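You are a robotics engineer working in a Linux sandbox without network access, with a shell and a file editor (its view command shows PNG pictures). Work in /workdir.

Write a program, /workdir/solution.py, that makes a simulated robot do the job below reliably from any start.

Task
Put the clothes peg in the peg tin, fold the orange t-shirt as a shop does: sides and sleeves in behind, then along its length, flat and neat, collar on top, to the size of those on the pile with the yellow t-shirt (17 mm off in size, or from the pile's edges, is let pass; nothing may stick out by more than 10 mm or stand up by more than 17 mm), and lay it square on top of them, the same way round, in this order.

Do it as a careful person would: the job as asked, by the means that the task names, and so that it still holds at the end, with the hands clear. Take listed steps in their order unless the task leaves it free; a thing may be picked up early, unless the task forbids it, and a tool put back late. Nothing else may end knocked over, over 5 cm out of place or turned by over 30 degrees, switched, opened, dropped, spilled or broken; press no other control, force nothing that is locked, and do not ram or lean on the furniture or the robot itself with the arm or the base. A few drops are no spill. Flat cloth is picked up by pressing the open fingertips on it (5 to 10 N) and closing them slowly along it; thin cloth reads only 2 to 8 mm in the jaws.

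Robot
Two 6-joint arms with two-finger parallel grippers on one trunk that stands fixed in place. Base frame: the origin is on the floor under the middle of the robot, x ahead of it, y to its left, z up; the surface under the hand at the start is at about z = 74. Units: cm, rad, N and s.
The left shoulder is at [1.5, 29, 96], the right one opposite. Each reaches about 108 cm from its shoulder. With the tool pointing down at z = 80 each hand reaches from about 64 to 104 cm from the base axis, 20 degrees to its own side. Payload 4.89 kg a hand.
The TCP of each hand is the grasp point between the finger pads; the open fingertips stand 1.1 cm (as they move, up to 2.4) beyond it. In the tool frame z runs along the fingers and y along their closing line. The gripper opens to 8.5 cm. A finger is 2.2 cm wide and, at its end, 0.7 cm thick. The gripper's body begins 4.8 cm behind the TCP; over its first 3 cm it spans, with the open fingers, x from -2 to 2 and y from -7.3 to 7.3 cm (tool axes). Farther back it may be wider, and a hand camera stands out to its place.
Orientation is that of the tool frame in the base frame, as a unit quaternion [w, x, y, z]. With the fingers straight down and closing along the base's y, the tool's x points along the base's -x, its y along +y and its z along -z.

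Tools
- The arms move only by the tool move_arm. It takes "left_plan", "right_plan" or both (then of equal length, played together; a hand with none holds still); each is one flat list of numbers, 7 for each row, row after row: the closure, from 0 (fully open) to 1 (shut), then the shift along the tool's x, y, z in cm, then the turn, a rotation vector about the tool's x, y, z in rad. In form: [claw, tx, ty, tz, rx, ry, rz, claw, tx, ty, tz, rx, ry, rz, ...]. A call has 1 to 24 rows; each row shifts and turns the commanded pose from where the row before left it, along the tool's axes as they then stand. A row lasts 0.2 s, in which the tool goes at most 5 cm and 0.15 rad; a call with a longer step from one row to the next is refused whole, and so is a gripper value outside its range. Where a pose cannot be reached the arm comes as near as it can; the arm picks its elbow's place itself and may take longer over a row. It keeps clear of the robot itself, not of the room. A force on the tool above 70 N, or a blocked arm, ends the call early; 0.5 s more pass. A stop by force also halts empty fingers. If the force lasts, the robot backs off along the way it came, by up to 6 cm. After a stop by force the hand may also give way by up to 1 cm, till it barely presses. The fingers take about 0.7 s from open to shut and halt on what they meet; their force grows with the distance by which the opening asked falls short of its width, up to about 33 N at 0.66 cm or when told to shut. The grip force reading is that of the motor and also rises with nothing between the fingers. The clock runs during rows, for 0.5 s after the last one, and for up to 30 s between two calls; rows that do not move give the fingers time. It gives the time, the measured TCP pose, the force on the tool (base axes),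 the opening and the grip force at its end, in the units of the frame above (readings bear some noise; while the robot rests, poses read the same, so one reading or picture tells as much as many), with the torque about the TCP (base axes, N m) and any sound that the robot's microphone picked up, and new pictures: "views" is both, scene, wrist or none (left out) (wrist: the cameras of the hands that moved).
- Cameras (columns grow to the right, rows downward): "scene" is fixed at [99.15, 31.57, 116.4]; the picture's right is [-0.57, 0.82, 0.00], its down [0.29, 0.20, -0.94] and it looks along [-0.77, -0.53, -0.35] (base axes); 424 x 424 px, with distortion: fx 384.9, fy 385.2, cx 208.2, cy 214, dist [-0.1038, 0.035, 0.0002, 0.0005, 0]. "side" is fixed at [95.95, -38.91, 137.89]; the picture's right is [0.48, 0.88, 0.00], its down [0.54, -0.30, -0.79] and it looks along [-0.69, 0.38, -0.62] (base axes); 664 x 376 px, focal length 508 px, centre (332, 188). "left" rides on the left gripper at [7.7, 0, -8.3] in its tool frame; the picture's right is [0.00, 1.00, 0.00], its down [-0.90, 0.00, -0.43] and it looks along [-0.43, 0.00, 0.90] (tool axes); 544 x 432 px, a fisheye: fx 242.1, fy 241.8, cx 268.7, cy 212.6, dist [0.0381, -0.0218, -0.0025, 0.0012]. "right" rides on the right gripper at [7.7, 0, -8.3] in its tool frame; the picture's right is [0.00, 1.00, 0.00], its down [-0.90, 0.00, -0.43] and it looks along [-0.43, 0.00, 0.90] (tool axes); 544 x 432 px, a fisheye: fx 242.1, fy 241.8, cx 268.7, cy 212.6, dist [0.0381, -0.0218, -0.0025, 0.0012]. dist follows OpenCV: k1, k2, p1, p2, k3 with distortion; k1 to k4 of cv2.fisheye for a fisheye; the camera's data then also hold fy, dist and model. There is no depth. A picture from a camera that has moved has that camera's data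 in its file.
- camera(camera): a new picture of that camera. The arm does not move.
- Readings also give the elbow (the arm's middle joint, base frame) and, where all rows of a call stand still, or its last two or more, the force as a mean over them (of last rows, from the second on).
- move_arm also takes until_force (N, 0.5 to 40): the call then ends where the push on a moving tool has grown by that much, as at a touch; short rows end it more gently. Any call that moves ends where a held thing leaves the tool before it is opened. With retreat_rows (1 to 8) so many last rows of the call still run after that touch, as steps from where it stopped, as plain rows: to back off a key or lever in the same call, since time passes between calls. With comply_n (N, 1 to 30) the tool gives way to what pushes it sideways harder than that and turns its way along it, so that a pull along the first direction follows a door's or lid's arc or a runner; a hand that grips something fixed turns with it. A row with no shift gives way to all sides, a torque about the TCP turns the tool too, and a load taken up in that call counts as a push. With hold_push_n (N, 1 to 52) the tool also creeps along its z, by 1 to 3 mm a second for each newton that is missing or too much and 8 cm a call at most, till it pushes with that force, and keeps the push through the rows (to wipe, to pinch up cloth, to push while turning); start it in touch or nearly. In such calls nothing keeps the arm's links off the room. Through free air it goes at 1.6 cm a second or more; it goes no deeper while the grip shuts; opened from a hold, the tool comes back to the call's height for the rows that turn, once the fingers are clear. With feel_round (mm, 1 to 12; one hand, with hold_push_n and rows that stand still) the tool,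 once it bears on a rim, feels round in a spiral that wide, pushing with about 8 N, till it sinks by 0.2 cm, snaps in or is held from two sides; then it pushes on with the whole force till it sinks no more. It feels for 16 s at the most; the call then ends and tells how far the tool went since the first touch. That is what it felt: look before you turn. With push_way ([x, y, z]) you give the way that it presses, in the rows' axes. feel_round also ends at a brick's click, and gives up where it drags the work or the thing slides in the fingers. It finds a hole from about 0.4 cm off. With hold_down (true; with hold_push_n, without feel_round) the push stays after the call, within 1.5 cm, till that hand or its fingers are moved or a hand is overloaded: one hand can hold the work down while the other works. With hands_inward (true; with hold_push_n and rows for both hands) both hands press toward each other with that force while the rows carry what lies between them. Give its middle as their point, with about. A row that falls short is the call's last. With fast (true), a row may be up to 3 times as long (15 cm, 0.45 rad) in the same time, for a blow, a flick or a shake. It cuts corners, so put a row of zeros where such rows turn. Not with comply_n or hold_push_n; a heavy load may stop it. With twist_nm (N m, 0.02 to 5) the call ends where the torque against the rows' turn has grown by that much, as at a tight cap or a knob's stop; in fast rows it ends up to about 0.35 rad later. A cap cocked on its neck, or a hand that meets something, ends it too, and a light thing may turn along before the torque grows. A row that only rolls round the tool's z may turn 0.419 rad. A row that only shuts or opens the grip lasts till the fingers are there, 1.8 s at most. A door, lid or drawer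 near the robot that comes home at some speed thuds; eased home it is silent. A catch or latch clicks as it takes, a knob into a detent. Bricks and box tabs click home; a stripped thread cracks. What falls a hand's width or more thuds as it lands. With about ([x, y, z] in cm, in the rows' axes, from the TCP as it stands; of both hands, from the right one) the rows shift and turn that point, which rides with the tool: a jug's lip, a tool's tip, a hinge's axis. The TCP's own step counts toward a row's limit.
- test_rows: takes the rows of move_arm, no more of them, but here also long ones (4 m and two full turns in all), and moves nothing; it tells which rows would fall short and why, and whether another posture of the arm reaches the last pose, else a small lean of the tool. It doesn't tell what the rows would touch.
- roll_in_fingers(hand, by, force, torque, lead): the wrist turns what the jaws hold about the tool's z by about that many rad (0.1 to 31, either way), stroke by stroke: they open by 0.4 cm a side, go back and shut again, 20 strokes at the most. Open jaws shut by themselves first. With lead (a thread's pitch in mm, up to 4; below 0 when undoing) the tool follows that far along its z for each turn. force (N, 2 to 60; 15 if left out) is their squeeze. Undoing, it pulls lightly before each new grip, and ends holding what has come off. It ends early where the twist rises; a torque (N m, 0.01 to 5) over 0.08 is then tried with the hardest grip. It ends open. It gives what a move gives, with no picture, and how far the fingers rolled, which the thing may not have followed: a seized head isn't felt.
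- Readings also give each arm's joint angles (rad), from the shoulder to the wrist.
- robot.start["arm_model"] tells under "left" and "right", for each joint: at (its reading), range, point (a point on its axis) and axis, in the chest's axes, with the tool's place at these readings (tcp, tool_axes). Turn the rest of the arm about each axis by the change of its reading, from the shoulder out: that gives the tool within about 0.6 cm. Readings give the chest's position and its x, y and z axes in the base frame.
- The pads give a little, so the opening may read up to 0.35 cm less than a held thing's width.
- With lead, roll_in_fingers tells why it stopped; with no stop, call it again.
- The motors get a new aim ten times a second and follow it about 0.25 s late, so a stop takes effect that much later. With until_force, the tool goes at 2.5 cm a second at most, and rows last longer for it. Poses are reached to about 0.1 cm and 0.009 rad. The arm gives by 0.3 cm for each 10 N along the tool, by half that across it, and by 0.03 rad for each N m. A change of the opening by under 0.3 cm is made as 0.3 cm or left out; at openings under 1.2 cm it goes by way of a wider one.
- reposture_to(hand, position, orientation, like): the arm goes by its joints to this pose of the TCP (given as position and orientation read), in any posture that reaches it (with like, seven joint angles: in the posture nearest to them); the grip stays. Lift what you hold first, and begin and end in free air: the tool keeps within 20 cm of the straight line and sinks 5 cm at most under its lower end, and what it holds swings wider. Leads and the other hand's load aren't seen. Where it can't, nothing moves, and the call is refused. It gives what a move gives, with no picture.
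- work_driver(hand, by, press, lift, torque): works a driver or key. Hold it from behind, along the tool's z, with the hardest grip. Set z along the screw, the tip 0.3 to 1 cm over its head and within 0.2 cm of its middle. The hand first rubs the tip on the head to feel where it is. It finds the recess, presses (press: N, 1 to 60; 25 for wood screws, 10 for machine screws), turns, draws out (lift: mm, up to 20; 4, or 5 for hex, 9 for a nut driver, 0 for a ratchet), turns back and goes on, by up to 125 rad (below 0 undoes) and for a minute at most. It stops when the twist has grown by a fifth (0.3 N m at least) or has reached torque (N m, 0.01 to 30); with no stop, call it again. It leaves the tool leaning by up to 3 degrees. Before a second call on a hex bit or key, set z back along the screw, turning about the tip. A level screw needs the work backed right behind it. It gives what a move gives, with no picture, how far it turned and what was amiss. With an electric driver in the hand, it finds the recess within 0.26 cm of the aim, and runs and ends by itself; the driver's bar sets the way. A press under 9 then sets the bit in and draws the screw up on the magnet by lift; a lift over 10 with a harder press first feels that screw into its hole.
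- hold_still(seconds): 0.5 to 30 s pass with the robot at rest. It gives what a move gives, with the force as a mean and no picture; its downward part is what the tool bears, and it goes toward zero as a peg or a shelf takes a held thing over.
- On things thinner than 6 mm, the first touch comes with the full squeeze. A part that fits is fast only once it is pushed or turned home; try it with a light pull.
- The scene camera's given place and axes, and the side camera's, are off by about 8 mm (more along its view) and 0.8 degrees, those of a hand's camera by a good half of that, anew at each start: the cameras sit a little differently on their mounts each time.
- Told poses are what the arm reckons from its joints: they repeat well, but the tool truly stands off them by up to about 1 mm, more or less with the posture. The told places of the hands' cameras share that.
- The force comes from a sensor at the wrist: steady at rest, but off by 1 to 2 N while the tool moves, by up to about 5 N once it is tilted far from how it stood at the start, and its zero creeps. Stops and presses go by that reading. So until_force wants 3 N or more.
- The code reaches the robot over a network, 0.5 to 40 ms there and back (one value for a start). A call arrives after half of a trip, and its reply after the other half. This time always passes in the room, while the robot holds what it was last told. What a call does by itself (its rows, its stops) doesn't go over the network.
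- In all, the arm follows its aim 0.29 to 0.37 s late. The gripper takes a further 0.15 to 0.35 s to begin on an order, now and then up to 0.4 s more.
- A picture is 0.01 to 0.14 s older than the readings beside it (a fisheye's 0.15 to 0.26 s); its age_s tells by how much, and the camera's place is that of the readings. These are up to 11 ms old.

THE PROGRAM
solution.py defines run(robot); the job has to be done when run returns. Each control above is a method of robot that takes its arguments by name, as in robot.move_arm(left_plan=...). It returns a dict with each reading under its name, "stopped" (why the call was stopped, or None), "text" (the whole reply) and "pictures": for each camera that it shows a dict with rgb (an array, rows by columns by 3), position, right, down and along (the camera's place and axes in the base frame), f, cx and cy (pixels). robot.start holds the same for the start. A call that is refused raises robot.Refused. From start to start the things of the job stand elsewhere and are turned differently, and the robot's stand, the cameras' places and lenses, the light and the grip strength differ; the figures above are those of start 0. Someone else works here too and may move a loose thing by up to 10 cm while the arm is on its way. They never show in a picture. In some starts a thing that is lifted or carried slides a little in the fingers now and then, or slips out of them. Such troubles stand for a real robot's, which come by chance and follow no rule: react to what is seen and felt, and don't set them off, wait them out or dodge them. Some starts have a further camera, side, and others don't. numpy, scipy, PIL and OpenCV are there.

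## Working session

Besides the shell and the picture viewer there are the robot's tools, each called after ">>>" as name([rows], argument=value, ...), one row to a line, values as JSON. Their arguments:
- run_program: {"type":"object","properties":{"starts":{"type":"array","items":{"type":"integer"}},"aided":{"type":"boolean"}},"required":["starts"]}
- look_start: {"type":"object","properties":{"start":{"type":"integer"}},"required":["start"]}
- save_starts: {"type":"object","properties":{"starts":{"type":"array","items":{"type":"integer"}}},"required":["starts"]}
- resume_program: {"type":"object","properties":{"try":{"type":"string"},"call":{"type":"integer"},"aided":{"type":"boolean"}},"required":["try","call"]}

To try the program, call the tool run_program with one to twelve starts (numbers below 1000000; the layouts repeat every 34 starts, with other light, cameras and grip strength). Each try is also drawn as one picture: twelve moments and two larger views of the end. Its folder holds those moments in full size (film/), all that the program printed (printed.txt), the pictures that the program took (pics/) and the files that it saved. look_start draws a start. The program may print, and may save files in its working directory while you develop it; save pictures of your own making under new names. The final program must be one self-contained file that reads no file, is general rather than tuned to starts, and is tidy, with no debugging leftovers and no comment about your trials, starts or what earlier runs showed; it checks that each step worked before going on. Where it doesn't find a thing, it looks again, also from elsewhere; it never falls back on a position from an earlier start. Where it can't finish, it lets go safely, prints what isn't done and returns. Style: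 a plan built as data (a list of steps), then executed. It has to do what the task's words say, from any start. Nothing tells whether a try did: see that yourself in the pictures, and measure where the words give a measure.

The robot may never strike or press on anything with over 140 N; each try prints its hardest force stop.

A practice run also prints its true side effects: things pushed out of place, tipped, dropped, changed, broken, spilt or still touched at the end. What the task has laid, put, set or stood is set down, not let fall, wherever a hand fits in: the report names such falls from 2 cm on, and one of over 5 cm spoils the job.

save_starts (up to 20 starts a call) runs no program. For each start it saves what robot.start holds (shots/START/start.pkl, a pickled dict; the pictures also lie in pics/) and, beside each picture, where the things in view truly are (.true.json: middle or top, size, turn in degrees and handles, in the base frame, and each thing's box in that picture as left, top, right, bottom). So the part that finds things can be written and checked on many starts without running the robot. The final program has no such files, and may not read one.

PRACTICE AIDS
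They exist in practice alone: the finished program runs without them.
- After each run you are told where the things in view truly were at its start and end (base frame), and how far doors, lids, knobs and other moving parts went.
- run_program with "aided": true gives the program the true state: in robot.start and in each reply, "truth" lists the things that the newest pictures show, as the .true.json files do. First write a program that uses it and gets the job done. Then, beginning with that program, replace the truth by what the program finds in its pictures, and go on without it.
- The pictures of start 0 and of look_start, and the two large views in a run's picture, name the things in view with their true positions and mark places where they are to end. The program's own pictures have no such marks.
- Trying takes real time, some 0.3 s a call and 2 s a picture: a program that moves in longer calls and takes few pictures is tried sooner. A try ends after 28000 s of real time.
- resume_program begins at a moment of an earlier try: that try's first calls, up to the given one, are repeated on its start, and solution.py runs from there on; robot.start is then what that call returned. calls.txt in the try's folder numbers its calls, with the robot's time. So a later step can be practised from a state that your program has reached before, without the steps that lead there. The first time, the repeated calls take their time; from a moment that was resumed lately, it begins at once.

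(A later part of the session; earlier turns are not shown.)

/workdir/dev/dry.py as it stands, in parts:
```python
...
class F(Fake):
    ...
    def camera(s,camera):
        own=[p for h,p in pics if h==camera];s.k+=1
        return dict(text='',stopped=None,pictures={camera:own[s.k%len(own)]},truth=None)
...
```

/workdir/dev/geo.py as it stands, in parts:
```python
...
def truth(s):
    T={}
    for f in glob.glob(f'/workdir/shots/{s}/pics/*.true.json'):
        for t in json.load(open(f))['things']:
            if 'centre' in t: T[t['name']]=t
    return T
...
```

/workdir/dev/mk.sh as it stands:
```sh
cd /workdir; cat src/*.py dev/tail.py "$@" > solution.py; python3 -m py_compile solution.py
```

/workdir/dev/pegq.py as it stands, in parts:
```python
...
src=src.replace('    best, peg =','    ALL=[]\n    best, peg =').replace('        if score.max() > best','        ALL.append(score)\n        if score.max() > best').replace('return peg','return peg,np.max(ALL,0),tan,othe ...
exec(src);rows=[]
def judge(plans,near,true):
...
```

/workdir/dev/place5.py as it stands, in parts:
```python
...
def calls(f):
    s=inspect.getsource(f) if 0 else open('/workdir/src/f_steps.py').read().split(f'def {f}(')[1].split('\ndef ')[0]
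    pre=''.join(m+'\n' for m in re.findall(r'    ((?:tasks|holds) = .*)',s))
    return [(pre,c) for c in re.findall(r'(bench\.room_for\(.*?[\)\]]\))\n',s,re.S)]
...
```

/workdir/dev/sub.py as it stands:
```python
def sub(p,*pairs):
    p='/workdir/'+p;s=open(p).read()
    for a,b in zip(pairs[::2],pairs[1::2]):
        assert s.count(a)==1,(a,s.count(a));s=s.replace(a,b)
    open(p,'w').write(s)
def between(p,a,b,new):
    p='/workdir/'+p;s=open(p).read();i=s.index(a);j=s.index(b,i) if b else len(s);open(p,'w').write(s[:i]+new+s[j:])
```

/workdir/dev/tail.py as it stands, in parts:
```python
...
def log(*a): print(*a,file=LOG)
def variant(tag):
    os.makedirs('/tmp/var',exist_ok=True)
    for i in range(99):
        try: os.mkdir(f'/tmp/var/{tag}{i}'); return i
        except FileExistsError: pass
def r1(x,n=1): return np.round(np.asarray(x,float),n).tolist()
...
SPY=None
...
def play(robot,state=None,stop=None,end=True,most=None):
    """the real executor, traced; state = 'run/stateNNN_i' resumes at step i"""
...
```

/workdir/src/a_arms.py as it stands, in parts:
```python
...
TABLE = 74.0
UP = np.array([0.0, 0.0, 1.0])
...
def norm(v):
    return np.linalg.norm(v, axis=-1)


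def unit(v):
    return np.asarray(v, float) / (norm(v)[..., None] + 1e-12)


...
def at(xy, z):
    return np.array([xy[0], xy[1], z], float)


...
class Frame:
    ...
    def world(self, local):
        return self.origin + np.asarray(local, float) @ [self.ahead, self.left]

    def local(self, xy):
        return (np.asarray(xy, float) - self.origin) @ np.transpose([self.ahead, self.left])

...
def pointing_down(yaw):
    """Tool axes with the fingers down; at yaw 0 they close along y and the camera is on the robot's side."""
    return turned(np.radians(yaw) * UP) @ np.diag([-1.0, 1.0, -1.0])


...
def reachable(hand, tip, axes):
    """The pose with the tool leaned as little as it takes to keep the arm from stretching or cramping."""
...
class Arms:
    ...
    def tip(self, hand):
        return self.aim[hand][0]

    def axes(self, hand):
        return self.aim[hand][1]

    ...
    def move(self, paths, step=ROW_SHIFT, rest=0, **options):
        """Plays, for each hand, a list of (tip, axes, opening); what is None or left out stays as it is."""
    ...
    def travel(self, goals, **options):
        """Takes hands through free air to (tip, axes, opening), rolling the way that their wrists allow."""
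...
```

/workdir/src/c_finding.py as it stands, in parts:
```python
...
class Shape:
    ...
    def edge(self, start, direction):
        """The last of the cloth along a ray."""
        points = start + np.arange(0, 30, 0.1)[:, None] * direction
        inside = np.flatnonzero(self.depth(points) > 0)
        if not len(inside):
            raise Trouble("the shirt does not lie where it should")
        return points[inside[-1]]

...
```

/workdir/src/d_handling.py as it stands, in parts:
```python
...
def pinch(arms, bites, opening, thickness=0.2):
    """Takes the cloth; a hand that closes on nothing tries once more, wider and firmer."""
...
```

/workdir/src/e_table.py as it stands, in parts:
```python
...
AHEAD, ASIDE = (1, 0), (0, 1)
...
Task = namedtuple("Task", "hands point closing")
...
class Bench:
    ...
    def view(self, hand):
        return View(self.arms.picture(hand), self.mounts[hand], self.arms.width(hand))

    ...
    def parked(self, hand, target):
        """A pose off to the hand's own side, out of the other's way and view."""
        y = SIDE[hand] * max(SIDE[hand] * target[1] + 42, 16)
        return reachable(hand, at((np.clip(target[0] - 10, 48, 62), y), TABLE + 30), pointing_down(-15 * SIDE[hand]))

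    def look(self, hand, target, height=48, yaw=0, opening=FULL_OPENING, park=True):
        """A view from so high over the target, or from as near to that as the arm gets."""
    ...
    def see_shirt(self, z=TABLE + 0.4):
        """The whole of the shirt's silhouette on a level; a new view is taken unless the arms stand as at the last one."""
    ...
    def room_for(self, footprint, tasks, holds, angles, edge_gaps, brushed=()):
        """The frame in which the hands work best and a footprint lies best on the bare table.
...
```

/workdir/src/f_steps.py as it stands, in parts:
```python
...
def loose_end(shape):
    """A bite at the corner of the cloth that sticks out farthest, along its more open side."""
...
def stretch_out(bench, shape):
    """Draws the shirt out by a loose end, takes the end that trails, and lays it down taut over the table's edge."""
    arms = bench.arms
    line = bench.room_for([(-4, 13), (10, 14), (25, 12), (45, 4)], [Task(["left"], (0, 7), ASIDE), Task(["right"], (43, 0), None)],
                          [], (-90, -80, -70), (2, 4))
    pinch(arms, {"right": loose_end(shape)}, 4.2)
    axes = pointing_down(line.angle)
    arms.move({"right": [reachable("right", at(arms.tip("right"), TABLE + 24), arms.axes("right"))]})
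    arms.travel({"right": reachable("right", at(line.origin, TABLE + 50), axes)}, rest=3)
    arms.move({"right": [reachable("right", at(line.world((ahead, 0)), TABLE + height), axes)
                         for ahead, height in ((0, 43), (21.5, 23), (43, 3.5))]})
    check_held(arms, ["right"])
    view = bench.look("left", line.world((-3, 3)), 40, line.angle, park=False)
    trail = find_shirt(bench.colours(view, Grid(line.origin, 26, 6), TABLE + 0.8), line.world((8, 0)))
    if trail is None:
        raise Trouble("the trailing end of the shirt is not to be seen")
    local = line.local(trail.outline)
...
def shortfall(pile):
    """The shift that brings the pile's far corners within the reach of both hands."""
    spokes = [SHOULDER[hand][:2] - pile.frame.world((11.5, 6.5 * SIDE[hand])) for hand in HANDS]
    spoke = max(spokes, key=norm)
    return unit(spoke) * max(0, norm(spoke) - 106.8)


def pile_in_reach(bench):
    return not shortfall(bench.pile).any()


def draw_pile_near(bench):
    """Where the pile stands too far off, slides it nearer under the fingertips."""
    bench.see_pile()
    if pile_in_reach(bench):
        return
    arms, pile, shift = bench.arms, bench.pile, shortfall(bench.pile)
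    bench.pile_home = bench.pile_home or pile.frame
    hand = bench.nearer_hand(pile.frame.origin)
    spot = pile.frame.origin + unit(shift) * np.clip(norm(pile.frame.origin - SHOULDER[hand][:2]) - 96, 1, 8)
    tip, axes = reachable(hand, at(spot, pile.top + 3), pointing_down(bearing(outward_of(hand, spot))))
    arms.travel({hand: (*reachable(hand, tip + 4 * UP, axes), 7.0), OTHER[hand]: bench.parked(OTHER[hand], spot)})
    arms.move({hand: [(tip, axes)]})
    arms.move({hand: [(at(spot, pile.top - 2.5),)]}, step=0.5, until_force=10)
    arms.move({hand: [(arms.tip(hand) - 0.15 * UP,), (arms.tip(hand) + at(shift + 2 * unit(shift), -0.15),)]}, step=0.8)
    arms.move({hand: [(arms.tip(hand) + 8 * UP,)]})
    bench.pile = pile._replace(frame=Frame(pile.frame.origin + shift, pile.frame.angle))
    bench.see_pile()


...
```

View /workdir/dev/m.jpg

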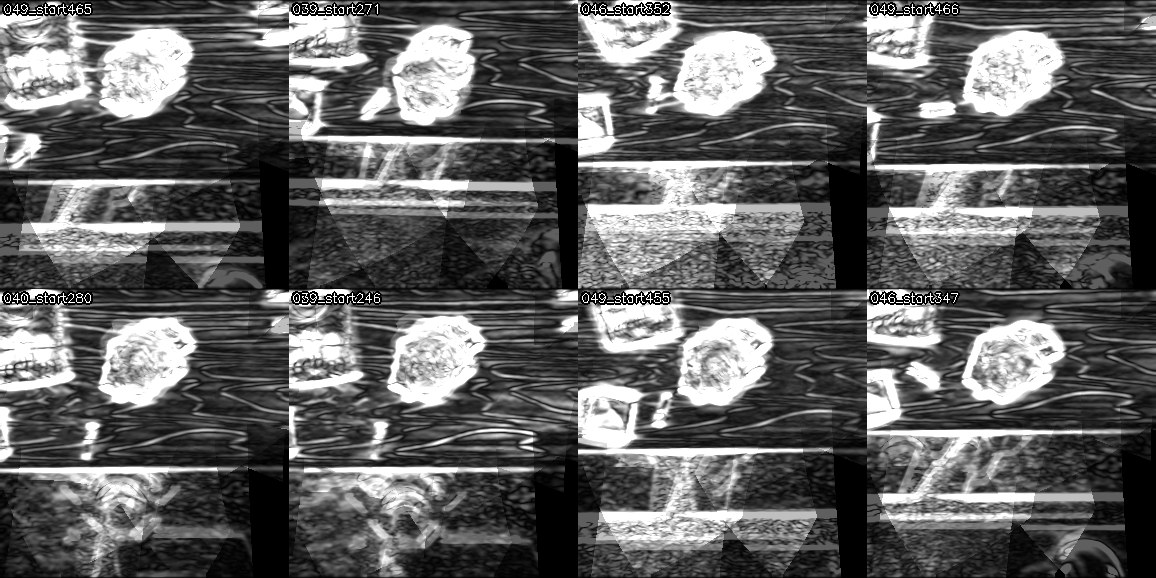

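```bash
cd /workdir; sed -i 's/^exec(src);rows=\[\]/open("\/tmp\/fp.py","w").write(src);exec(compile(src,"\/tmp\/fp.py","exec"));rows=[]/' dev/pegq.py; python3 dev/pegq.py 2>&1 | tail -60; cat /tmp/fp.py | tail -16
```

```text
Traceback (most recent call last):
  File "/workdir/dev/pegq.py", line 15, in <module>
    if norm(t-true)<2: c,d,*_=judge([Colours(v,edge,Grid(t,24,6),75)],t,t);txt+=f'  {c:.3f}/{d:.3f}'
                              ~~~~~^^^^^^^^^^^^^^^^^^^^^^^^^^^^^^^^^^^^^^^
  File "/workdir/dev/pegq.py", line 6, in judge
    peg,S,tan,other=find_peg(plans,near);g=plans[0].grid;m=norm(g.places-true)<2;far=norm(g.places-true)>5
                    ~~~~~~~~^^^^^^^^^^^^
  File "/tmp/fp.py", line 30, in find_peg
    return peg,np.max(ALL,0),tan,other
               ~~~~~~^^^^^^^
ValueError: zero-size array to reduction operation maximum which has no identity

    ALL=[]
    best, peg = 0.065, None
    for angle in range(-90, 90, 5):
        along, aside = np.moveaxis(Frame((0, 0), angle).local(patch.places), -1, 0)
        round_it = [(np.abs(along) < 4) & (np.abs(way * aside - 2.4) < 0.9) for way in (1, -1)]
        round_it += [(np.abs(way * along - 6) < 1.5) & (np.abs(aside) < 1) for way in (1, -1)]
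        second = np.sort([mean(other, part) for part in round_it], 0)[2]
        score = (mean(tan, (np.abs(along) < 3.8) & (np.abs(aside) < 0.9)) - 1.5 * second) * likely
        ALL.append(score)
        if score.max() > best:
            ALL=[]
    best, peg = score.max(), Frame(grid.places[np.unravel_index(score.argmax(), score.shape)], angle)
    return peg,np.max(ALL,0),tan,other
```

```bash
cd /workdir; sed -i "s/src.replace('    best, peg =','    ALL=\[\]\\\\n    best, peg =')/src.replace('    best, peg = 0','    ALL=[]\\\\n    best, peg = 0')/" dev/pegq.py; python3 dev/pegq.py 2>&1 | tail -60
```

```text
Still running in the background as job /tmp/bash_jobs.1000/8f71183e749a (pid 13111).
```

View /workdir/dev/m.jpg

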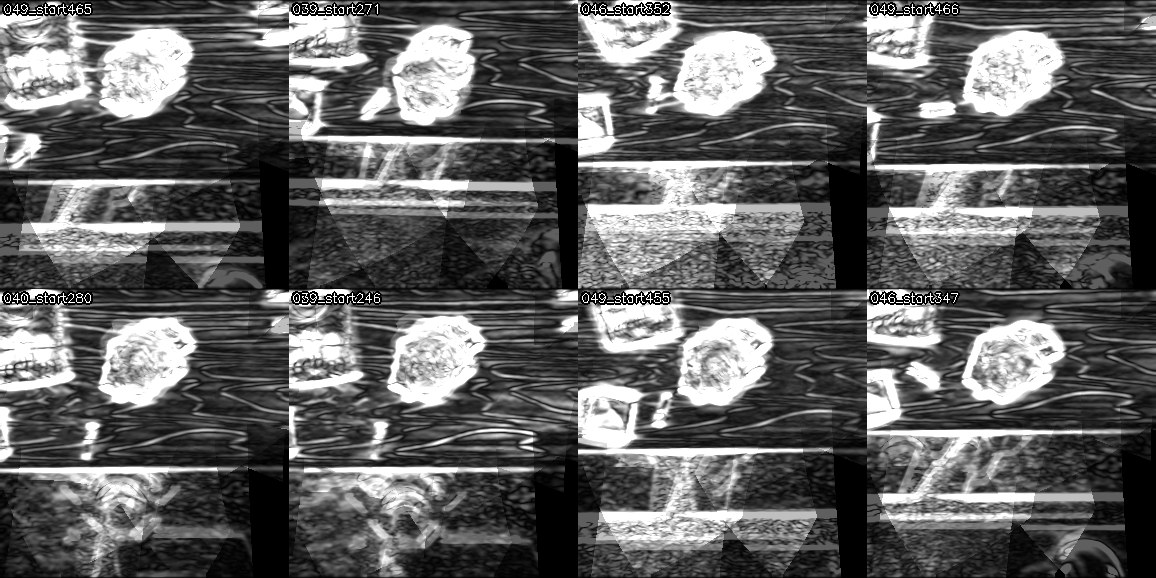

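```bash
cd /workdir; python3 - <<'E'
exec(open('dev/sub.py').read())
sub('src/f_steps.py',
'''at(line.origin, TABLE + 50), axes)}, rest=3)''','''at(line.world((12, 0)), TABLE + 50), axes)}, rest=3)''',
'''    return not shortfall(bench.pile).any()''','''    return norm(shortfall(bench.pile)) < 0.3''',
'''[(arms.tip(hand) - 0.15 * UP,), (arms.tip(hand) + at(shift + 2 * unit(shift), -0.15),)]''','''[(arms.tip(hand) - 0.25 * UP,), (arms.tip(hand) + at(shift + 2.5 * unit(shift), -0.25),)]''')
E
cat > dev/x19.py <<'E'
PATHS={'A':[(0,50),(0,43),(21.5,23),(43,3.5)],'B':[(12,50),(0,43),(21.5,23),(43,3.5)],'C':[(14,50),(0,39),(20,22),(43,3.5)],
       'D':[(14,50),(12,45.5),(-2,44.5),(0,42),(21.5,23),(43,3.5)],'E':[(12,50),(0,43),(4,33),(22,19),(43,3.5)]}
def dragtest(bench):
    arms=bench.arms;shape=bench.see_shirt();k=variant('b50_')
    line = bench.room_for([(-4, 13), (10, 14), (25, 12), (45, 4)], [Task(["left"], (0, 7), ASIDE), Task(["right"], (43, 0), None)],[], (-90, -80, -70), (2, 4))
    log('LINE',*line.origin,line.angle)
    pinch(arms, {"right": loose_end(shape)}, 4.2);axes = pointing_down(line.angle)
    arms.move({"right": [reachable("right", at(arms.tip("right"), TABLE + 24), arms.axes("right"))]})
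    def tr():
        t=SPY.truth['orange t-shirt'];return [[*r1(line.local(q[:2])),round(q[2]-74,1)] for q in t['own_corners']]
    for n,name in enumerate(np.roll(list('BCDEA'),-(k%4))):
        path=PATHS[name];SPY.stack=['drag'+name]
        if n:
            arms.travel({'left':bench.parked('left',line.origin)});arms.move({'right':[reachable('right',at(line.world((path[0][0]+6,0)),TABLE+36),axes)]})
        arms.travel({"right": reachable("right", at(line.world((path[0][0],0)), TABLE + path[0][1]), axes)}, rest=3)
        if n==0: SPY.camera(camera='scene') if 0 else None;bench.view('right');log('HANG',name,tr())
        arms.move({"right": [reachable("right", at(line.world((a, 0)), TABLE + h), axes) for a,h in path[1:]]})
        bench.look("left", line.world((-3, 3)), 40, line.angle, park=False);log('DRAG',name,n,tr())
    raise RuntimeError('test over')
@guarded
def run(robot):
    global put_peg_in_tin,SLEEVE_IN,SLEEVE_DRAW
    SLEEVE_IN,SLEEVE_DRAW=1.55,3.1
    peg=put_peg_in_tin
    def put_peg_in_tin(b):
        if b.edge.origin[0]<50: dragtest(b)
        peg(b)
    play(robot,most=1)
E
sh dev/mk.sh dev/x19.py; python3 -c "
print([ (l,[s for s in range(477,520) if s%34==l]) for l in (17,0,16,30,13,22,33,9,31,20,15,32)])"; cat /tmp/bash_jobs.1000/8f71183e749a/stdout
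```

```text
[(17, [493]), (0, [510]), (16, [492]), (30, [506]), (13, [489]), (22, [498]), (33, [509]), (9, [485, 519]), (31, [507]), (20, [496]), (15, [491]), (32, [508])]
```

>>> run_program(starts=[459,340,322,268,455,464,271,315,473,462,457,304], aided=true)

```text
start 459: the program ran to its end; ended at 119 s after 52 calls; force stops 0; side effects: child tee is still touched; picture: runs/050_start459/film.png
truly, at the start (base frame, cm): clothes peg middle [47.0, -8.2, 74.8], turned 47.0 degrees; peg tin top [49.4, 13.5, 74.4], turned -88.0 degrees; orange t-shirt middle [51.3, -21.6, 77.2], its own corners (two of the hem, then the upper outer ends) [[43.5, -22.9, 74.1], [50.6, -21.3, 74.1], [57.3, -30.9, 74.1], [45.0, -14.6, 74.1]], the middle of its top edge [59.9, -23.0, 74.5], 20% lying open; peg tin middle [49.4, 13.5, 76.0], turned -88.0 degrees; miniature television middle [73.5, -61.0, 76.7], turned -86.0 degrees; miniature window shade middle [81.3, -59.0, 75.4], turned -88.0 degrees; miniature fireplace middle [89.2, -59.0, 81.5], turned -84.0 degrees; folded yellow t-shirt middle [74.2, 2.0, 77.1], turned -89.0 degrees; mug middle [70.0, 38.0, 80.7], turned -70.0 degrees; folded blue t-shirt middle [75.2, 2.4, 75.0], turned -92.0 degrees
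truly, at the end (base frame, cm): clothes peg middle [47.0, -8.2, 74.8], turned 47.0 degrees; peg tin top [49.4, 13.5, 74.4], turned -88.0 degrees; orange t-shirt middle [54.6, -33.8, 75.2], its own corners (two of the hem, then the upper outer ends) [[49.3, -13.6, 74.2], [53.4, -35.2, 74.2], [53.5, -58.1, 78.5], [57.6, -13.5, 75.3]], the middle of its top edge [46.3, -36.1, 75.1], 45% lying open; miniature television middle [73.5, -61.0, 76.7], turned -86.0 degrees; miniature canvas middle [73.5, -70.5, 75.3], turned -90.0 degrees; miniature window shade middle [81.3, -59.0, 75.4], turned -88.0 degrees; miniature cabinet middle [81.5, -73.0, 76.8], turned -86.0 degrees; miniature fireplace middle [89.2, -59.0, 81.5], turned -84.0 degrees; folded yellow t-shirt middle [74.2, 2.0, 77.1], turned -89.0 degrees; miniature bookshelf middle [88.8, -74.0, 75.4], turned -90.0 degrees; folded blue t-shirt middle [75.2, 2.4, 75.0], turned -92.0 degrees; peg tin middle [49.4, 13.5, 76.0], turned -88.0 degrees; miniature window wall middle [97.4, -66.5, 82.1], turned -90.0 degrees
FAILED RuntimeError('test over')

start 340: the program ran to its end; ended at 120 s after 51 calls; force stops 0; side effects: child tee is still touched; picture: runs/050_start340/film.png
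truly, at the start (base frame, cm): clothes peg middle [47.6, -8.5, 74.8], turned 168.0 degrees; peg tin top [45.9, 9.2, 74.4], turned -91.0 degrees; orange t-shirt middle [53.7, -20.2, 77.2], its own corners (two of the hem, then the upper outer ends) [[46.0, -22.1, 74.1], [53.0, -20.0, 74.1], [60.3, -29.0, 74.1], [47.0, -13.6, 74.1]], the middle of its top edge [62.4, -21.0, 74.5], 20% lying open; folded yellow t-shirt middle [76.4, 3.6, 77.1], turned -66.0 degrees; folded blue t-shirt middle [77.2, 4.3, 75.0], turned -69.0 degrees; peg tin middle [45.9, 9.2, 76.0], turned -91.0 degrees; mug middle [70.0, 38.0, 80.7], turned -70.0 degrees; miniature television middle [73.5, -61.0, 76.7], turned -86.0 degrees; kettle switch middle [84.3, 37.3, 79.8], turned to 0.0 degrees (shut 0.0, open 14.0)
truly, at the end (base frame, cm): clothes peg middle [47.6, -8.5, 74.8], turned 168.0 degrees; peg tin top [45.9, 9.2, 74.4], turned -91.0 degrees; orange t-shirt middle [54.8, -32.0, 75.1], its own corners (two of the hem, then the upper outer ends) [[47.7, -11.1, 74.3], [53.4, -33.0, 74.1], [53.0, -56.5, 78.1], [56.2, -11.7, 75.0]], the middle of its top edge [46.0, -34.8, 74.2], 44% lying open; miniature television middle [73.5, -61.0, 76.7], turned -86.0 degrees; miniature canvas middle [73.5, -70.5, 75.3], turned -90.0 degrees; miniature window shade middle [81.3, -59.0, 75.4], turned -88.0 degrees; miniature cabinet middle [81.5, -73.0, 76.8], turned -86.0 degrees; miniature fireplace middle [89.2, -59.0, 81.5], turned -84.0 degrees; folded yellow t-shirt middle [76.4, 3.6, 77.1], turned -66.0 degrees; peg tin middle [45.9, 9.2, 76.0], turned -91.0 degrees; miniature bookshelf middle [88.8, -74.0, 75.4], turned -90.0 degrees; folded blue t-shirt middle [77.2, 4.3, 75.0],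 turned -69.0 degrees
truly, parts that move: kettle switch turns from 0 (shut) to 14 (open) degrees: 0 at the start, 0 to 0 on the way, 0 at the end
FAILED RuntimeError('test over')

start 322: the program ran to its end; ended at 116 s after 51 calls; force stops 0; side effects: child tee is still touched; picture: runs/050_start322/film.png
truly, at the start (base frame, cm): clothes peg middle [61.3, -1.9, 74.8], turned 22.0 degrees; peg tin top [56.3, 14.9, 74.4], turned -102.0 degrees; orange t-shirt middle [70.0, -20.2, 77.2], its own corners (two of the hem, then the upper outer ends) [[62.7, -23.4, 74.1], [69.2, -20.1, 74.1], [78.0, -27.7, 74.1], [62.1, -14.9, 74.1]], the middle of its top edge [78.6, -19.4, 74.5], 20% lying open; peg tin middle [56.3, 14.9, 76.0], turned -102.0 degrees; mug middle [80.0, 38.0, 80.7], turned -70.0 degrees; folded yellow t-shirt middle [87.3, -0.3, 77.1], turned -103.0 degrees; folded blue t-shirt middle [88.3, -0.4, 75.0], turned -106.0 degrees; kettle switch middle [94.3, 37.3, 79.8], turned to 0.0 degrees (shut 0.0, open 14.0)
truly, at the end (base frame, cm): clothes peg middle [61.3, -1.9, 74.8], turned 22.0 degrees; peg tin top [56.3, 14.9, 74.4], turned -102.0 degrees; orange t-shirt middle [63.8, -33.4, 75.2], its own corners (two of the hem, then the upper outer ends) [[58.9, -15.5, 74.2], [66.0, -34.8, 74.2], [63.5, -57.5, 78.4], [64.3, -13.2, 76.0]], the middle of its top edge [54.1, -36.5, 74.2], 45% lying open; miniature television middle [83.5, -61.0, 76.7], turned -86.0 degrees; miniature canvas middle [83.5, -70.5, 75.3], turned -90.0 degrees; miniature window shade middle [91.3, -59.0, 75.4], turned -88.0 degrees; miniature cabinet middle [91.5, -73.0, 76.8], turned -86.0 degrees; miniature fireplace middle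 [99.2, -59.0, 81.5], turned -84.0 degrees; folded yellow t-shirt middle [87.3, -0.3, 77.1], turned -103.0 degrees; miniature bookshelf middle [98.8, -74.0, 75.4], turned -90.0 degrees; folded blue t-shirt middle [88.3, -0.4, 75.0], turned -106.0 degrees; peg tin middle [56.3, 14.9, 76.0], turned -102.0 degrees; miniature window wall middle [107.4, -66.5, 82.1], turned -90.0 degrees
truly, parts that move: kettle switch turns from 0 (shut) to 14 (open) degrees: 0 at the start, 0 to 0 on the way, 0 at the end
FAILED RuntimeError('test over')

start 268: the program ran to its end; ended at 120 s after 52 calls; force stops 0; side effects: child tee is still touched; picture: runs/050_start268/film.png
truly, at the start (base frame, cm): clothes peg middle [34.6, 19.0, 74.8], turned -33.0 degrees; peg tin top [37.8, 30.5, 74.4], turned -92.0 degrees; orange t-shirt middle [44.6, -3.8, 77.2], its own corners (two of the hem, then the upper outer ends) [[36.8, -5.0, 74.1], [43.9, -3.5, 74.1], [50.5, -13.2, 74.1], [38.4, 3.3, 74.1]], the middle of its top edge [53.2, -5.3, 74.5], 21% lying open; kettle lid middle [84.1, 57.5, 97.5], turned to -0.0 degrees (shut 0.0, open 82.0); kettle switch middle [74.3, 52.3, 79.8], turned to 0.0 degrees (shut 0.0, open 14.0); mug middle [60.0, 53.0, 80.7], turned -70.0 degrees; kettle middle [84.0, 54.7, 87.4], turned -90.0 degrees; folded yellow t-shirt middle [62.4, 12.7, 77.1], turned -94.0 degrees; folded blue t-shirt middle [63.4, 12.6, 75.0], turned -97.0 degrees; kettle base middle [84.0, 57.8, 77.1], turned -90.0 degrees; mug middle [60.0, 69.0, 80.7], turned -120.0 degrees
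truly, at the end (base frame, cm): clothes peg middle [34.6, 19.0, 74.8], turned -33.0 degrees; peg tin top [37.8, 30.5, 74.4], turned -92.0 degrees; orange t-shirt middle [47.3, -23.0, 75.5], its own corners (two of the hem, then the upper outer ends) [[41.7, -17.0, 74.1], [44.5, -20.7, 74.1], [46.1, -46.5, 78.8], [51.1, -11.6, 74.1]], the middle of its top edge [40.1, -24.0, 74.8], 37% lying open; miniature television middle [63.5, -46.0, 76.7], turned -86.0 degrees; miniature canvas middle [63.5, -55.5, 75.3], turned -90.0 degrees; miniature window shade middle [71.3, -44.0, 75.4], turned -88.0 degrees; miniature cabinet middle [71.5, -58.0, 76.8], turned -86.0 degrees; miniature fireplace middle [79.2, -44.0, 81.5], turned -84.0 degrees; folded yellow t-shirt middle [62.4, 12.7, 77.1], turned -94.0 degrees; miniature bookshelf middle [78.8, -59.0, 75.4], turned -90.0 degrees; folded blue t-shirt middle [63.4, 12.6, 75.0], turned -97.0 degrees; miniature window wall middle [87.4, -51.5, 82.1], turned -90.0 degrees; slotted wall block middle [90.0, -51.5, 75.3], turned -90.0 degrees
truly, parts that move: kettle lid turns from 0 (shut) to 82 (open) degrees: -0 at the start, -0 to -0 on the way, -0 at the end; kettle switch turns from 0 (shut) to 14 (open) degrees: 0 at the start, 0 to 0 on the way, 0 at the end
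FAILED RuntimeError('test over')

start 455: the program ran to its end; ended at 117 s after 51 calls; force stops 0; side effects: child tee is still touched; picture: runs/050_start455/film.png
truly, at the start (base frame, cm): clothes peg middle [43.3, 3.2, 74.8], turned 161.0 degrees; peg tin top [42.3, 16.1, 74.4], turned -100.0 degrees; orange t-shirt middle [55.1, -11.4, 77.2], its own corners (two of the hem, then the upper outer ends) [[47.2, -11.6, 74.1], [54.5, -11.0, 74.1], [59.8, -21.4, 74.1], [49.9, -3.5, 74.1]], the middle of its top edge [63.4, -13.9, 74.5], 21% lying open; folded yellow t-shirt middle [70.4, 9.4, 77.1], turned -76.0 degrees; peg tin middle [42.3, 16.1, 76.0], turned -100.0 degrees; folded blue t-shirt middle [71.4, 10.6, 75.0], turned -79.0 degrees; mug middle [65.0, 43.0, 80.7], turned -70.0 degrees; kettle switch middle [79.3, 42.3, 79.8], turned to 0.0 degrees (shut 0.0, open 14.0)
truly, at the end (base frame, cm): clothes peg middle [43.3, 3.2, 74.8], turned 161.0 degrees; peg tin top [42.3, 16.1, 74.4], turned -100.0 degrees; orange t-shirt middle [51.4, -27.8, 75.3], its own corners (two of the hem, then the upper outer ends) [[45.3, -15.1, 74.2], [50.4, -30.9, 74.2], [50.9, -52.0, 78.0], [52.1, -7.6, 75.5]], the middle of its top edge [41.3, -30.2, 74.2], 43% lying open; miniature television middle [68.5, -56.0, 76.7], turned -86.0 degrees; miniature canvas middle [68.5, -65.5, 75.3], turned -90.0 degrees; miniature window shade middle [76.3, -54.0, 75.4], turned -88.0 degrees; miniature cabinet middle [76.5, -68.0, 76.8], turned -86.0 degrees; miniature fireplace middle [84.2, -54.0, 81.5], turned -84.0 degrees; miniature bookshelf middle [83.8, -69.0, 75.4], turned -90.0 degrees; folded yellow t-shirt middle [70.4, 9.4, 77.1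], turned -76.0 degrees; folded blue t-shirt middle [71.4, 10.6, 75.0], turned -79.0 degrees; peg tin middle [42.3, 16.1, 76.0], turned -100.0 degrees; miniature window wall middle [92.4, -61.5, 82.1], turned -90.0 degrees
truly, parts that move: kettle switch turns from 0 (shut) to 14 (open) degrees: 0 at the start, 0 to 0 on the way, 0 at the end; kettle lid turns from 0 (shut) to 82 (open) degrees: -0 at the start, -0 to -0 on the way, -0 at the end
FAILED RuntimeError('test over')

start 464: the program ran to its end; ended at 115 s after 51 calls; force stops 0; side effects: child tee is still touched; picture: runs/050_start464/film.png
truly, at the start (base frame, cm): clothes peg middle [43.6, -3.8, 74.8], turned -66.0 degrees; peg tin top [39.0, 14.7, 74.4], turned -92.0 degrees; orange t-shirt middle [52.3, -23.2, 77.2], its own corners (two of the hem, then the upper outer ends) [[45.2, -26.6, 74.1], [51.6, -23.1, 74.1], [60.7, -30.4, 74.1], [44.3, -18.2, 74.1]], the middle of its top edge [60.9, -22.1, 74.5], 21% lying open; miniature television middle [63.5, -61.0, 76.7], turned -86.0 degrees; folded yellow t-shirt middle [65.2, 1.9, 77.1], turned -67.0 degrees; folded blue t-shirt middle [66.0, 2.7, 75.0], turned -70.0 degrees; miniature window shade middle [71.3, -59.0, 75.4], turned -88.0 degrees; peg tin middle [39.0, 14.7, 76.0], turned -92.0 degrees; miniature fireplace middle [79.2, -59.0, 81.5], turned -84.0 degrees; miniature canvas middle [63.5, -70.5, 75.3], turned -90.0 degrees; mug middle [60.0, 38.0, 80.7], turned -70.0 degrees
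truly, at the end (base frame, cm): clothes peg middle [43.6, -3.8, 74.8], turned -66.0 degrees; peg tin top [39.0, 14.7, 74.4], turned -92.0 degrees; orange t-shirt middle [46.1, -36.8, 75.5], its own corners (two of the hem, then the upper outer ends) [[37.1, -27.4, 74.1], [49.7, -34.4, 74.5], [45.6, -60.8, 78.3], [47.7, -26.4, 74.1]], the middle of its top edge [49.1, -38.2, 76.0], 35% lying open; miniature television middle [63.5, -61.0, 76.7], turned -86.0 degrees; miniature canvas middle [63.5, -70.5, 75.3], turned -90.0 degrees; miniature window shade middle [71.3, -59.0, 75.4], turned -88.0 degrees; miniature cabinet middle [71.5, -73.0, 76.8], turned -86.0 degrees; miniature fireplace middle [79.2, -59.0, 81.5], turned -84.0 degrees; miniature bookshelf middle [78.8, -74.0, 75.4], turned -90.0 degrees; folded yellow t-shirt middle [65.2, 1.9, 77.1], turned -67.0 degrees; folded blue t-shirt middle [66.0, 2.7, 75.0], turned -70.0 degrees; miniature window wall middle [87.4, -66.5, 82.1], turned -90.0 degrees; peg tin middle [39.0, 14.7, 76.0], turned -92.0 degrees
truly, parts that move: kettle switch turns from 0 (shut) to 14 (open) degrees: 0 at the start, 0 to 0 on the way, 0 at the end; kettle lid turns from 0 (shut) to 82 (open) degrees: -0 at the start, -0 to -0 on the way, -0 at the end
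FAILED RuntimeError('test over')

start 271: the program ran to its end; ended at 119 s after 51 calls; force stops 0; side effects: child tee is still touched; picture: runs/050_start271/film.png
truly, at the start (base frame, cm): clothes peg middle [36.3, 1.2, 74.8], turned -45.0 degrees; peg tin top [36.3, 20.7, 74.4], turned -96.0 degrees; orange t-shirt middle [44.0, -12.8, 77.2], its own corners (two of the hem, then the upper outer ends) [[36.9, -16.3, 74.1], [43.2, -12.7, 74.1], [52.4, -19.9, 74.1], [35.9, -7.9, 74.1]], the middle of its top edge [52.6, -11.6, 74.5], 20% lying open; miniature fireplace middle [79.2, -49.0, 81.5], turned -84.0 degrees; miniature window shade middle [71.3, -49.0, 75.4], turned -88.0 degrees; miniature television middle [63.5, -51.0, 76.7], turned -86.0 degrees; miniature window wall middle [87.4, -56.5, 82.1], turned -90.0 degrees; folded yellow t-shirt middle [57.9, 13.6, 77.1], turned -90.0 degrees; miniature plain wall middle [92.6, -56.5, 82.1], turned -90.0 degrees; miniature canvas middle [63.5, -60.5, 75.3], turned -90.0 degrees; miniature cabinet middle [71.5, -63.0, 76.8], turned -86.0 degrees; folded blue t-shirt middle [58.9, 13.9, 75.0], turned -92.0 degrees; miniature bookshelf middle [78.8, -64.0, 75.4], turned -90.0 degrees; slotted wall block middle [90.0, -56.5, 75.3], turned -90.0 degrees; mug middle [60.0, 48.0, 80.7], turned -70.0 degrees; kettle lid middle [84.0, 52.5, 97.5], turned to -0.0 degrees (shut 0.0, open 82.0)
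truly, at the end (base frame, cm): clothes peg middle [36.3, 1.2, 74.8], turned -45.0 degrees; peg tin top [36.3, 20.7, 74.4], turned -96.0 degrees; orange t-shirt middle [47.7, -23.7, 75.5], its own corners (two of the hem, then the upper outer ends) [[41.6, -14.9, 74.2], [48.0, -23.3, 74.2], [51.3, -48.2, 78.3], [45.3, -5.2, 74.6]], the middle of its top edge [39.0, -28.2, 74.2], 41% lying open; miniature television middle [63.5, -51.0, 76.7], turned -86.0 degrees; miniature canvas middle [63.5, -60.5, 75.3], turned -90.0 degrees; miniature window shade middle [71.3, -49.0, 75.4], turned -88.0 degrees; miniature cabinet middle [71.5, -63.0, 76.8], turned -86.0 degrees; miniature fireplace middle [79.2, -49.0, 81.5], turned -84.0 degrees; miniature bookshelf middle [78.8, -64.0, 75.4], turned -90.0 degrees; folded yellow t-shirt middle [57.9, 13.6, 77.1], turned -90.0 degrees; miniature window wall middle [87.4, -56.5, 82.1], turned -90.0 degrees; folded blue t-shirt middle [58.9, 13.9, 75.0], turned -92.0 degrees; slotted wall block middle [90.0, -56.5, 75.3], turned -90.0 degrees; peg tin middle [36.3, 20.7, 76.0], turned -96.0 degrees; miniature plain wall middle [92.6, -56.5, 82.1], turned -90.0 degrees
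truly, parts that move: kettle lid turns from 0 (shut) to 82 (open) degrees: -0 at the start, -0 to -0 on the way, -0 at the end; kettle switch turns from 0 (shut) to 14 (open) degrees: 0 at the start, 0 to 0 on the way, 0 at the end
FAILED RuntimeError('test over')

start 315: the program ran to its end; ended at 118 s after 51 calls; force stops 0; side effects: child tee is still touched; picture: runs/050_start315/film.png
truly, at the start (base frame, cm): clothes peg middle [47.4, -5.6, 74.8], turned 46.0 degrees; peg tin top [43.5, 12.9, 74.4], turned -103.0 degrees; orange t-shirt middle [46.5, -23.8, 77.2], its own corners (two of the hem, then the upper outer ends) [[38.9, -26.0, 74.1], [45.8, -23.6, 74.1], [53.5, -32.4, 74.1], [39.5, -17.5, 74.1]], the middle of its top edge [55.2, -24.2, 74.5], 21% lying open; peg tin middle [43.5, 12.9, 76.0], turned -103.0 degrees; folded yellow t-shirt middle [66.8, 0.5, 77.1], turned -105.0 degrees; folded blue t-shirt middle [67.7, 0.5, 75.0], turned -107.0 degrees; mug middle [65.0, 38.0, 80.7], turned -70.0 degrees; miniature television middle [68.5, -61.0, 76.7], turned -86.0 degrees; kettle switch middle [79.3, 37.3, 79.8], turned to 0.0 degrees (shut 0.0, open 14.0)
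truly, at the end (base frame, cm): clothes peg middle [47.4, -5.6, 74.8], turned 46.0 degrees; peg tin top [43.5, 12.9, 74.4], turned -103.0 degrees; orange t-shirt middle [49.4, -34.3, 75.4], its own corners (two of the hem, then the upper outer ends) [[41.2, -15.1, 74.2], [46.7, -31.8, 74.1], [48.6, -58.5, 77.9], [54.3, -15.1, 74.7]], the middle of its top edge [42.1, -36.3, 74.3], 41% lying open; miniature television middle [68.5, -61.0, 76.7], turned -86.0 degrees; miniature canvas middle [68.5, -70.5, 75.3], turned -90.0 degrees; miniature window shade middle [76.3, -59.0, 75.4], turned -88.0 degrees; miniature cabinet middle [76.5, -73.0, 76.8], turned -86.0 degrees; folded yellow t-shirt middle [66.8, 0.5, 77.1], turned -105.0 degrees; miniature fireplace middle [84.2, -59.0, 81.5], turned -84.0 degrees; folded blue t-shirt middle [67.7, 0.5, 75.0], turned -107.0 degrees; miniature bookshelf middle [83.8, -74.0, 75.4], turned -90.0 degrees; peg tin middle [43.5, 12.9, 76.0], turned -103.0 degrees; miniature window wall middle [92.4, -66.5, 82.1], turned -90.0 degrees
truly, parts that move: kettle switch turns from 0 (shut) to 14 (open) degrees: 0 at the start, 0 to 0 on the way, 0 at the end
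FAILED RuntimeError('test over')

start 473: the program ran to its end; ended at 811 s after 423 calls; force stops 0; side effects: tee pile was pushed out of place; picture: runs/050_start473/film.png
truly, at the start (base frame, cm): clothes peg middle [86.5, 8.8, 74.8], turned 10.0 degrees; peg tin top [78.1, 25.4, 74.4], turned -90.0 degrees; orange t-shirt middle [86.9, -19.5, 77.2], its own corners (two of the hem, then the upper outer ends) [[79.0, -20.2, 74.1], [86.2, -19.1, 74.1], [92.1, -29.2, 74.1], [81.1, -11.9, 74.1]], the middle of its top edge [95.3, -21.5, 74.5], 21% lying open; peg tin middle [78.1, 25.4, 76.0], turned -90.0 degrees
truly, at the end (base frame, cm): clothes peg middle [78.2, 25.4, 75.2], turned -45.0 degrees; peg tin top [78.1, 25.4, 74.4], turned -90.0 degrees; orange t-shirt middle [103.7, 11.7, 79.4], its own corners (two of the hem, then the upper outer ends) [[108.2, 18.6, 79.0], [113.7, 11.6, 78.4], [110.3, 14.4, 79.0], [103.9, 13.4, 79.5]], the middle of its top edge [114.1, 15.8, 76.0], 29% lying open; folded yellow t-shirt middle [101.9, 10.6, 77.1], turned -65.0 degrees; folded blue t-shirt middle [99.7, 10.2, 75.0], turned -70.0 degrees; peg tin middle [78.1, 25.4, 76.0], turned -90.0 degrees; mug middle [100.0, 48.0, 80.7], turned -70.0 degrees; kettle switch middle [114.3, 47.3, 79.8], turned to 0.0 degrees (shut 0.0, open 14.0); kettle lid middle [124.1, 52.5, 97.5], turned to -0.0 degrees (shut 0.0, open 82.0); kettle middle [124.0, 49.7, 87.4], turned -90.0 degrees
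truly, parts that move: kettle switch turns from 0 (shut) to 14 (open) degrees: 0 at the start, 0 to 0 on the way, 0 at the end; kettle lid turns from 0 (shut) to 82 (open) degrees: -0 at the start, -0 to -0 on the way, -0 at the end
Could not spread the shirt face down: the shirt does not get flat.
Could not fold the left sleeve in: a move ended early: stopped in row 10 (right hand): the held thing left the tool; the commanded pose is now the measured one.
Could not bring the pile within reach: the result is not as it should be.
Could not leave the pile where it stood: the result is not as it should be.
Could not leave the pile where it stood: the result is not as it should be.
Could not leave the pile where it stood: the result is not as it should be.
Not done: leave the pile where it stood.
x -10.7..11.8 y -11.4..10.4 size 22.5x21.8
relief [80.4, 80.7, 80.8]

start 462: the program ran to its end; ended at 329 s after 182 calls; force stops 0; side effects: none; picture: runs/050_start462/film.png
truly, at the start (base frame, cm): clothes peg middle [70.5, -10.3, 74.8], turned -18.0 degrees; peg tin top [73.5, 8.3, 74.4], turned -76.0 degrees; orange t-shirt middle [85.7, -29.7, 77.2], its own corners (two of the hem, then the upper outer ends) [[78.0, -31.6, 74.1], [85.0, -29.5, 74.1], [92.4, -38.5, 74.1], [78.9, -23.2, 74.1]], the middle of its top edge [94.4, -30.4, 74.5], 20% lying open; peg tin middle [73.5, 8.3, 76.0], turned -76.0 degrees
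truly, at the end (base frame, cm): clothes peg middle [73.5, 8.2, 75.2], turned -31.0 degrees; peg tin top [73.5, 8.3, 74.4], turned -76.0 degrees; orange t-shirt middle [79.8, -38.5, 76.4], its own corners (two of the hem, then the upper outer ends) [[83.9, -32.9, 76.1], [78.6, -40.8, 79.7], [70.1, -32.7, 74.6], [85.5, -45.7, 74.1]], the middle of its top edge [76.8, -41.0, 74.2], 21% lying open; peg tin middle [73.5, 8.3, 76.0], turned -76.0 degrees; miniature television middle [98.5, -66.0, 76.7], turned -86.0 degrees; miniature window shade middle [106.3, -64.0, 75.4], turned -88.0 degrees; folded yellow t-shirt middle [104.1, -7.0, 77.1], turned -58.0 degrees; folded blue t-shirt middle [104.2, -6.7, 75.0], turned -59.0 degrees; miniature fireplace middle [114.2, -64.0, 81.5], turned -84.0 degrees
truly, parts that move: kettle switch turns from 0 (shut) to 14 (open) degrees: 0 at the start, 0 to 0 on the way, 0 at the end
Could not fold the shirt along its length: the fingers did not get the cloth.
Could not fold the shirt along its length: the left hand does not reach [ 70. -46.  81.].
Not done: fold the shirt along its length; bring the pile within reach; lay the shirt on the pile; have the shirt lie flat and square.

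start 457: the program ran to its end; ended at 426 s after 226 calls; force stops 0; side effects: none; picture: runs/050_start457/film.png
truly, at the start (base frame, cm): clothes peg middle [73.4, 30.8, 74.8], turned -98.0 degrees; peg tin top [60.6, 38.6, 74.4], turned -80.0 degrees; orange t-shirt middle [73.3, 5.9, 77.2], its own corners (two of the hem, then the upper outer ends) [[65.3, 6.1, 74.1], [72.6, 6.3, 74.1], [77.4, -4.3, 74.1], [68.4, 14.0, 74.1]], the middle of its top edge [81.4, 3.0, 74.5], 21% lying open; peg tin middle [60.6, 38.6, 76.0], turned -80.0 degrees
truly, at the end (base frame, cm): clothes peg middle [60.9, 38.6, 75.2], turned -36.0 degrees; peg tin top [60.6, 38.6, 74.4], turned -80.0 degrees; orange t-shirt middle [91.7, 26.0, 79.5], its own corners (two of the hem, then the upper outer ends) [[99.5, 28.8, 78.6], [99.0, 23.5, 78.5], [95.6, 24.2, 80.4], [97.7, 24.0, 80.8]], the middle of its top edge [103.0, 27.2, 76.2], 26% lying open; folded yellow t-shirt middle [90.4, 24.6, 77.1], turned -83.0 degrees; folded blue t-shirt middle [90.9, 25.3, 75.0], turned -85.0 degrees; kettle switch middle [99.3, 62.3, 79.8], turned to 0.0 degrees (shut 0.0, open 14.0); mug middle [85.0, 63.0, 80.7], turned -70.0 degrees; kettle lid middle [109.1, 67.5, 97.5], turned to -0.0 degrees (shut 0.0, open 82.0); kettle middle [109.0, 64.7, 87.4], turned -90.0 degrees; peg tin middle [60.6, 38.6, 76.0], turned -80.0 degrees; kettle base middle [109.0, 67.8, 77.1], turned -90.0 degrees; miniature television middle [88.5, -36.0, 76.7], turned -86.0 degrees
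truly, parts that move: kettle switch turns from 0 (shut) to 14 (open) degrees: 0 at the start, 0 to 0 on the way, 0 at the end; kettle lid turns from 0 (shut) to 82 (open) degrees: -0 at the start, -0 to -0 on the way, -0 at the end
Could not fold the right sleeve in: the fingers did not get the cloth.
Done.
x -11.2..10.6 y -10.2..8.5 size 21.8x18.8
relief [81.2, 81.7, 81.7]

start 304: the program ran to its end; ended at 369 s after 197 calls; force stops 0; side effects: none; picture: runs/050_start304/film.png
truly, at the start (base frame, cm): clothes peg middle [67.9, 12.8, 74.8], turned -9.0 degrees; peg tin top [65.1, 25.2, 74.4], turned -87.0 degrees; orange t-shirt middle [82.3, -13.0, 77.2], its own corners (two of the hem, then the upper outer ends) [[74.5, -11.7, 74.1], [81.7, -12.5, 74.1], [84.9, -23.8, 74.1], [78.7, -4.3, 74.1]], the middle of its top edge [90.0, -17.1, 74.5], 21% lying open; peg tin middle [65.1, 25.2, 76.0], turned -87.0 degrees; miniature television middle [93.5, -51.0, 76.7], turned -86.0 degrees
truly, at the end (base frame, cm): clothes peg middle [65.0, 25.3, 75.2], turned -42.0 degrees; peg tin top [65.1, 25.2, 74.4], turned -87.0 degrees; orange t-shirt middle [86.8, 18.9, 79.3], its own corners (two of the hem, then the upper outer ends) [[99.2, 24.8, 78.0], [95.1, 13.3, 79.5], [91.1, 22.2, 79.5], [89.3, 12.2, 80.1]], the middle of its top edge [97.5, 16.2, 78.3], 28% lying open; folded yellow t-shirt middle [88.2, 18.2, 77.1], turned -98.0 degrees; folded blue t-shirt middle [89.2, 17.8, 75.0], turned -100.0 degrees; mug middle [90.0, 48.0, 80.7], turned -70.0 degrees; kettle switch middle [104.3, 47.3, 79.8], turned to 0.0 degrees (shut 0.0, open 14.0); peg tin middle [65.1, 25.2, 76.0], turned -87.0 degrees; kettle lid middle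 [114.0, 52.5, 97.5], turned to -0.0 degrees (shut 0.0, open 82.0); kettle middle [114.0, 49.7, 87.4], turned -90.0 degrees; kettle base middle [114.0, 52.8, 77.1], turned -90.0 degrees; mug middle [90.0, 64.0, 80.7], turned -120.0 degrees
truly, parts that move: kettle switch turns from 0 (shut) to 14 (open) degrees: 0 at the start, 0 to 0 on the way, 0 at the end; kettle lid turns from 0 (shut) to 82 (open) degrees: -0 at the start, -0 to -0 on the way, -0 at the end
Could not have the shirt lie flat and square: the result is not as it should be.
Not done: have the shirt lie flat and square.
x -11.6..10.7 y -9.6..11.1 size 22.3x20.7
relief [80.6, 81.0, 81.1]
```

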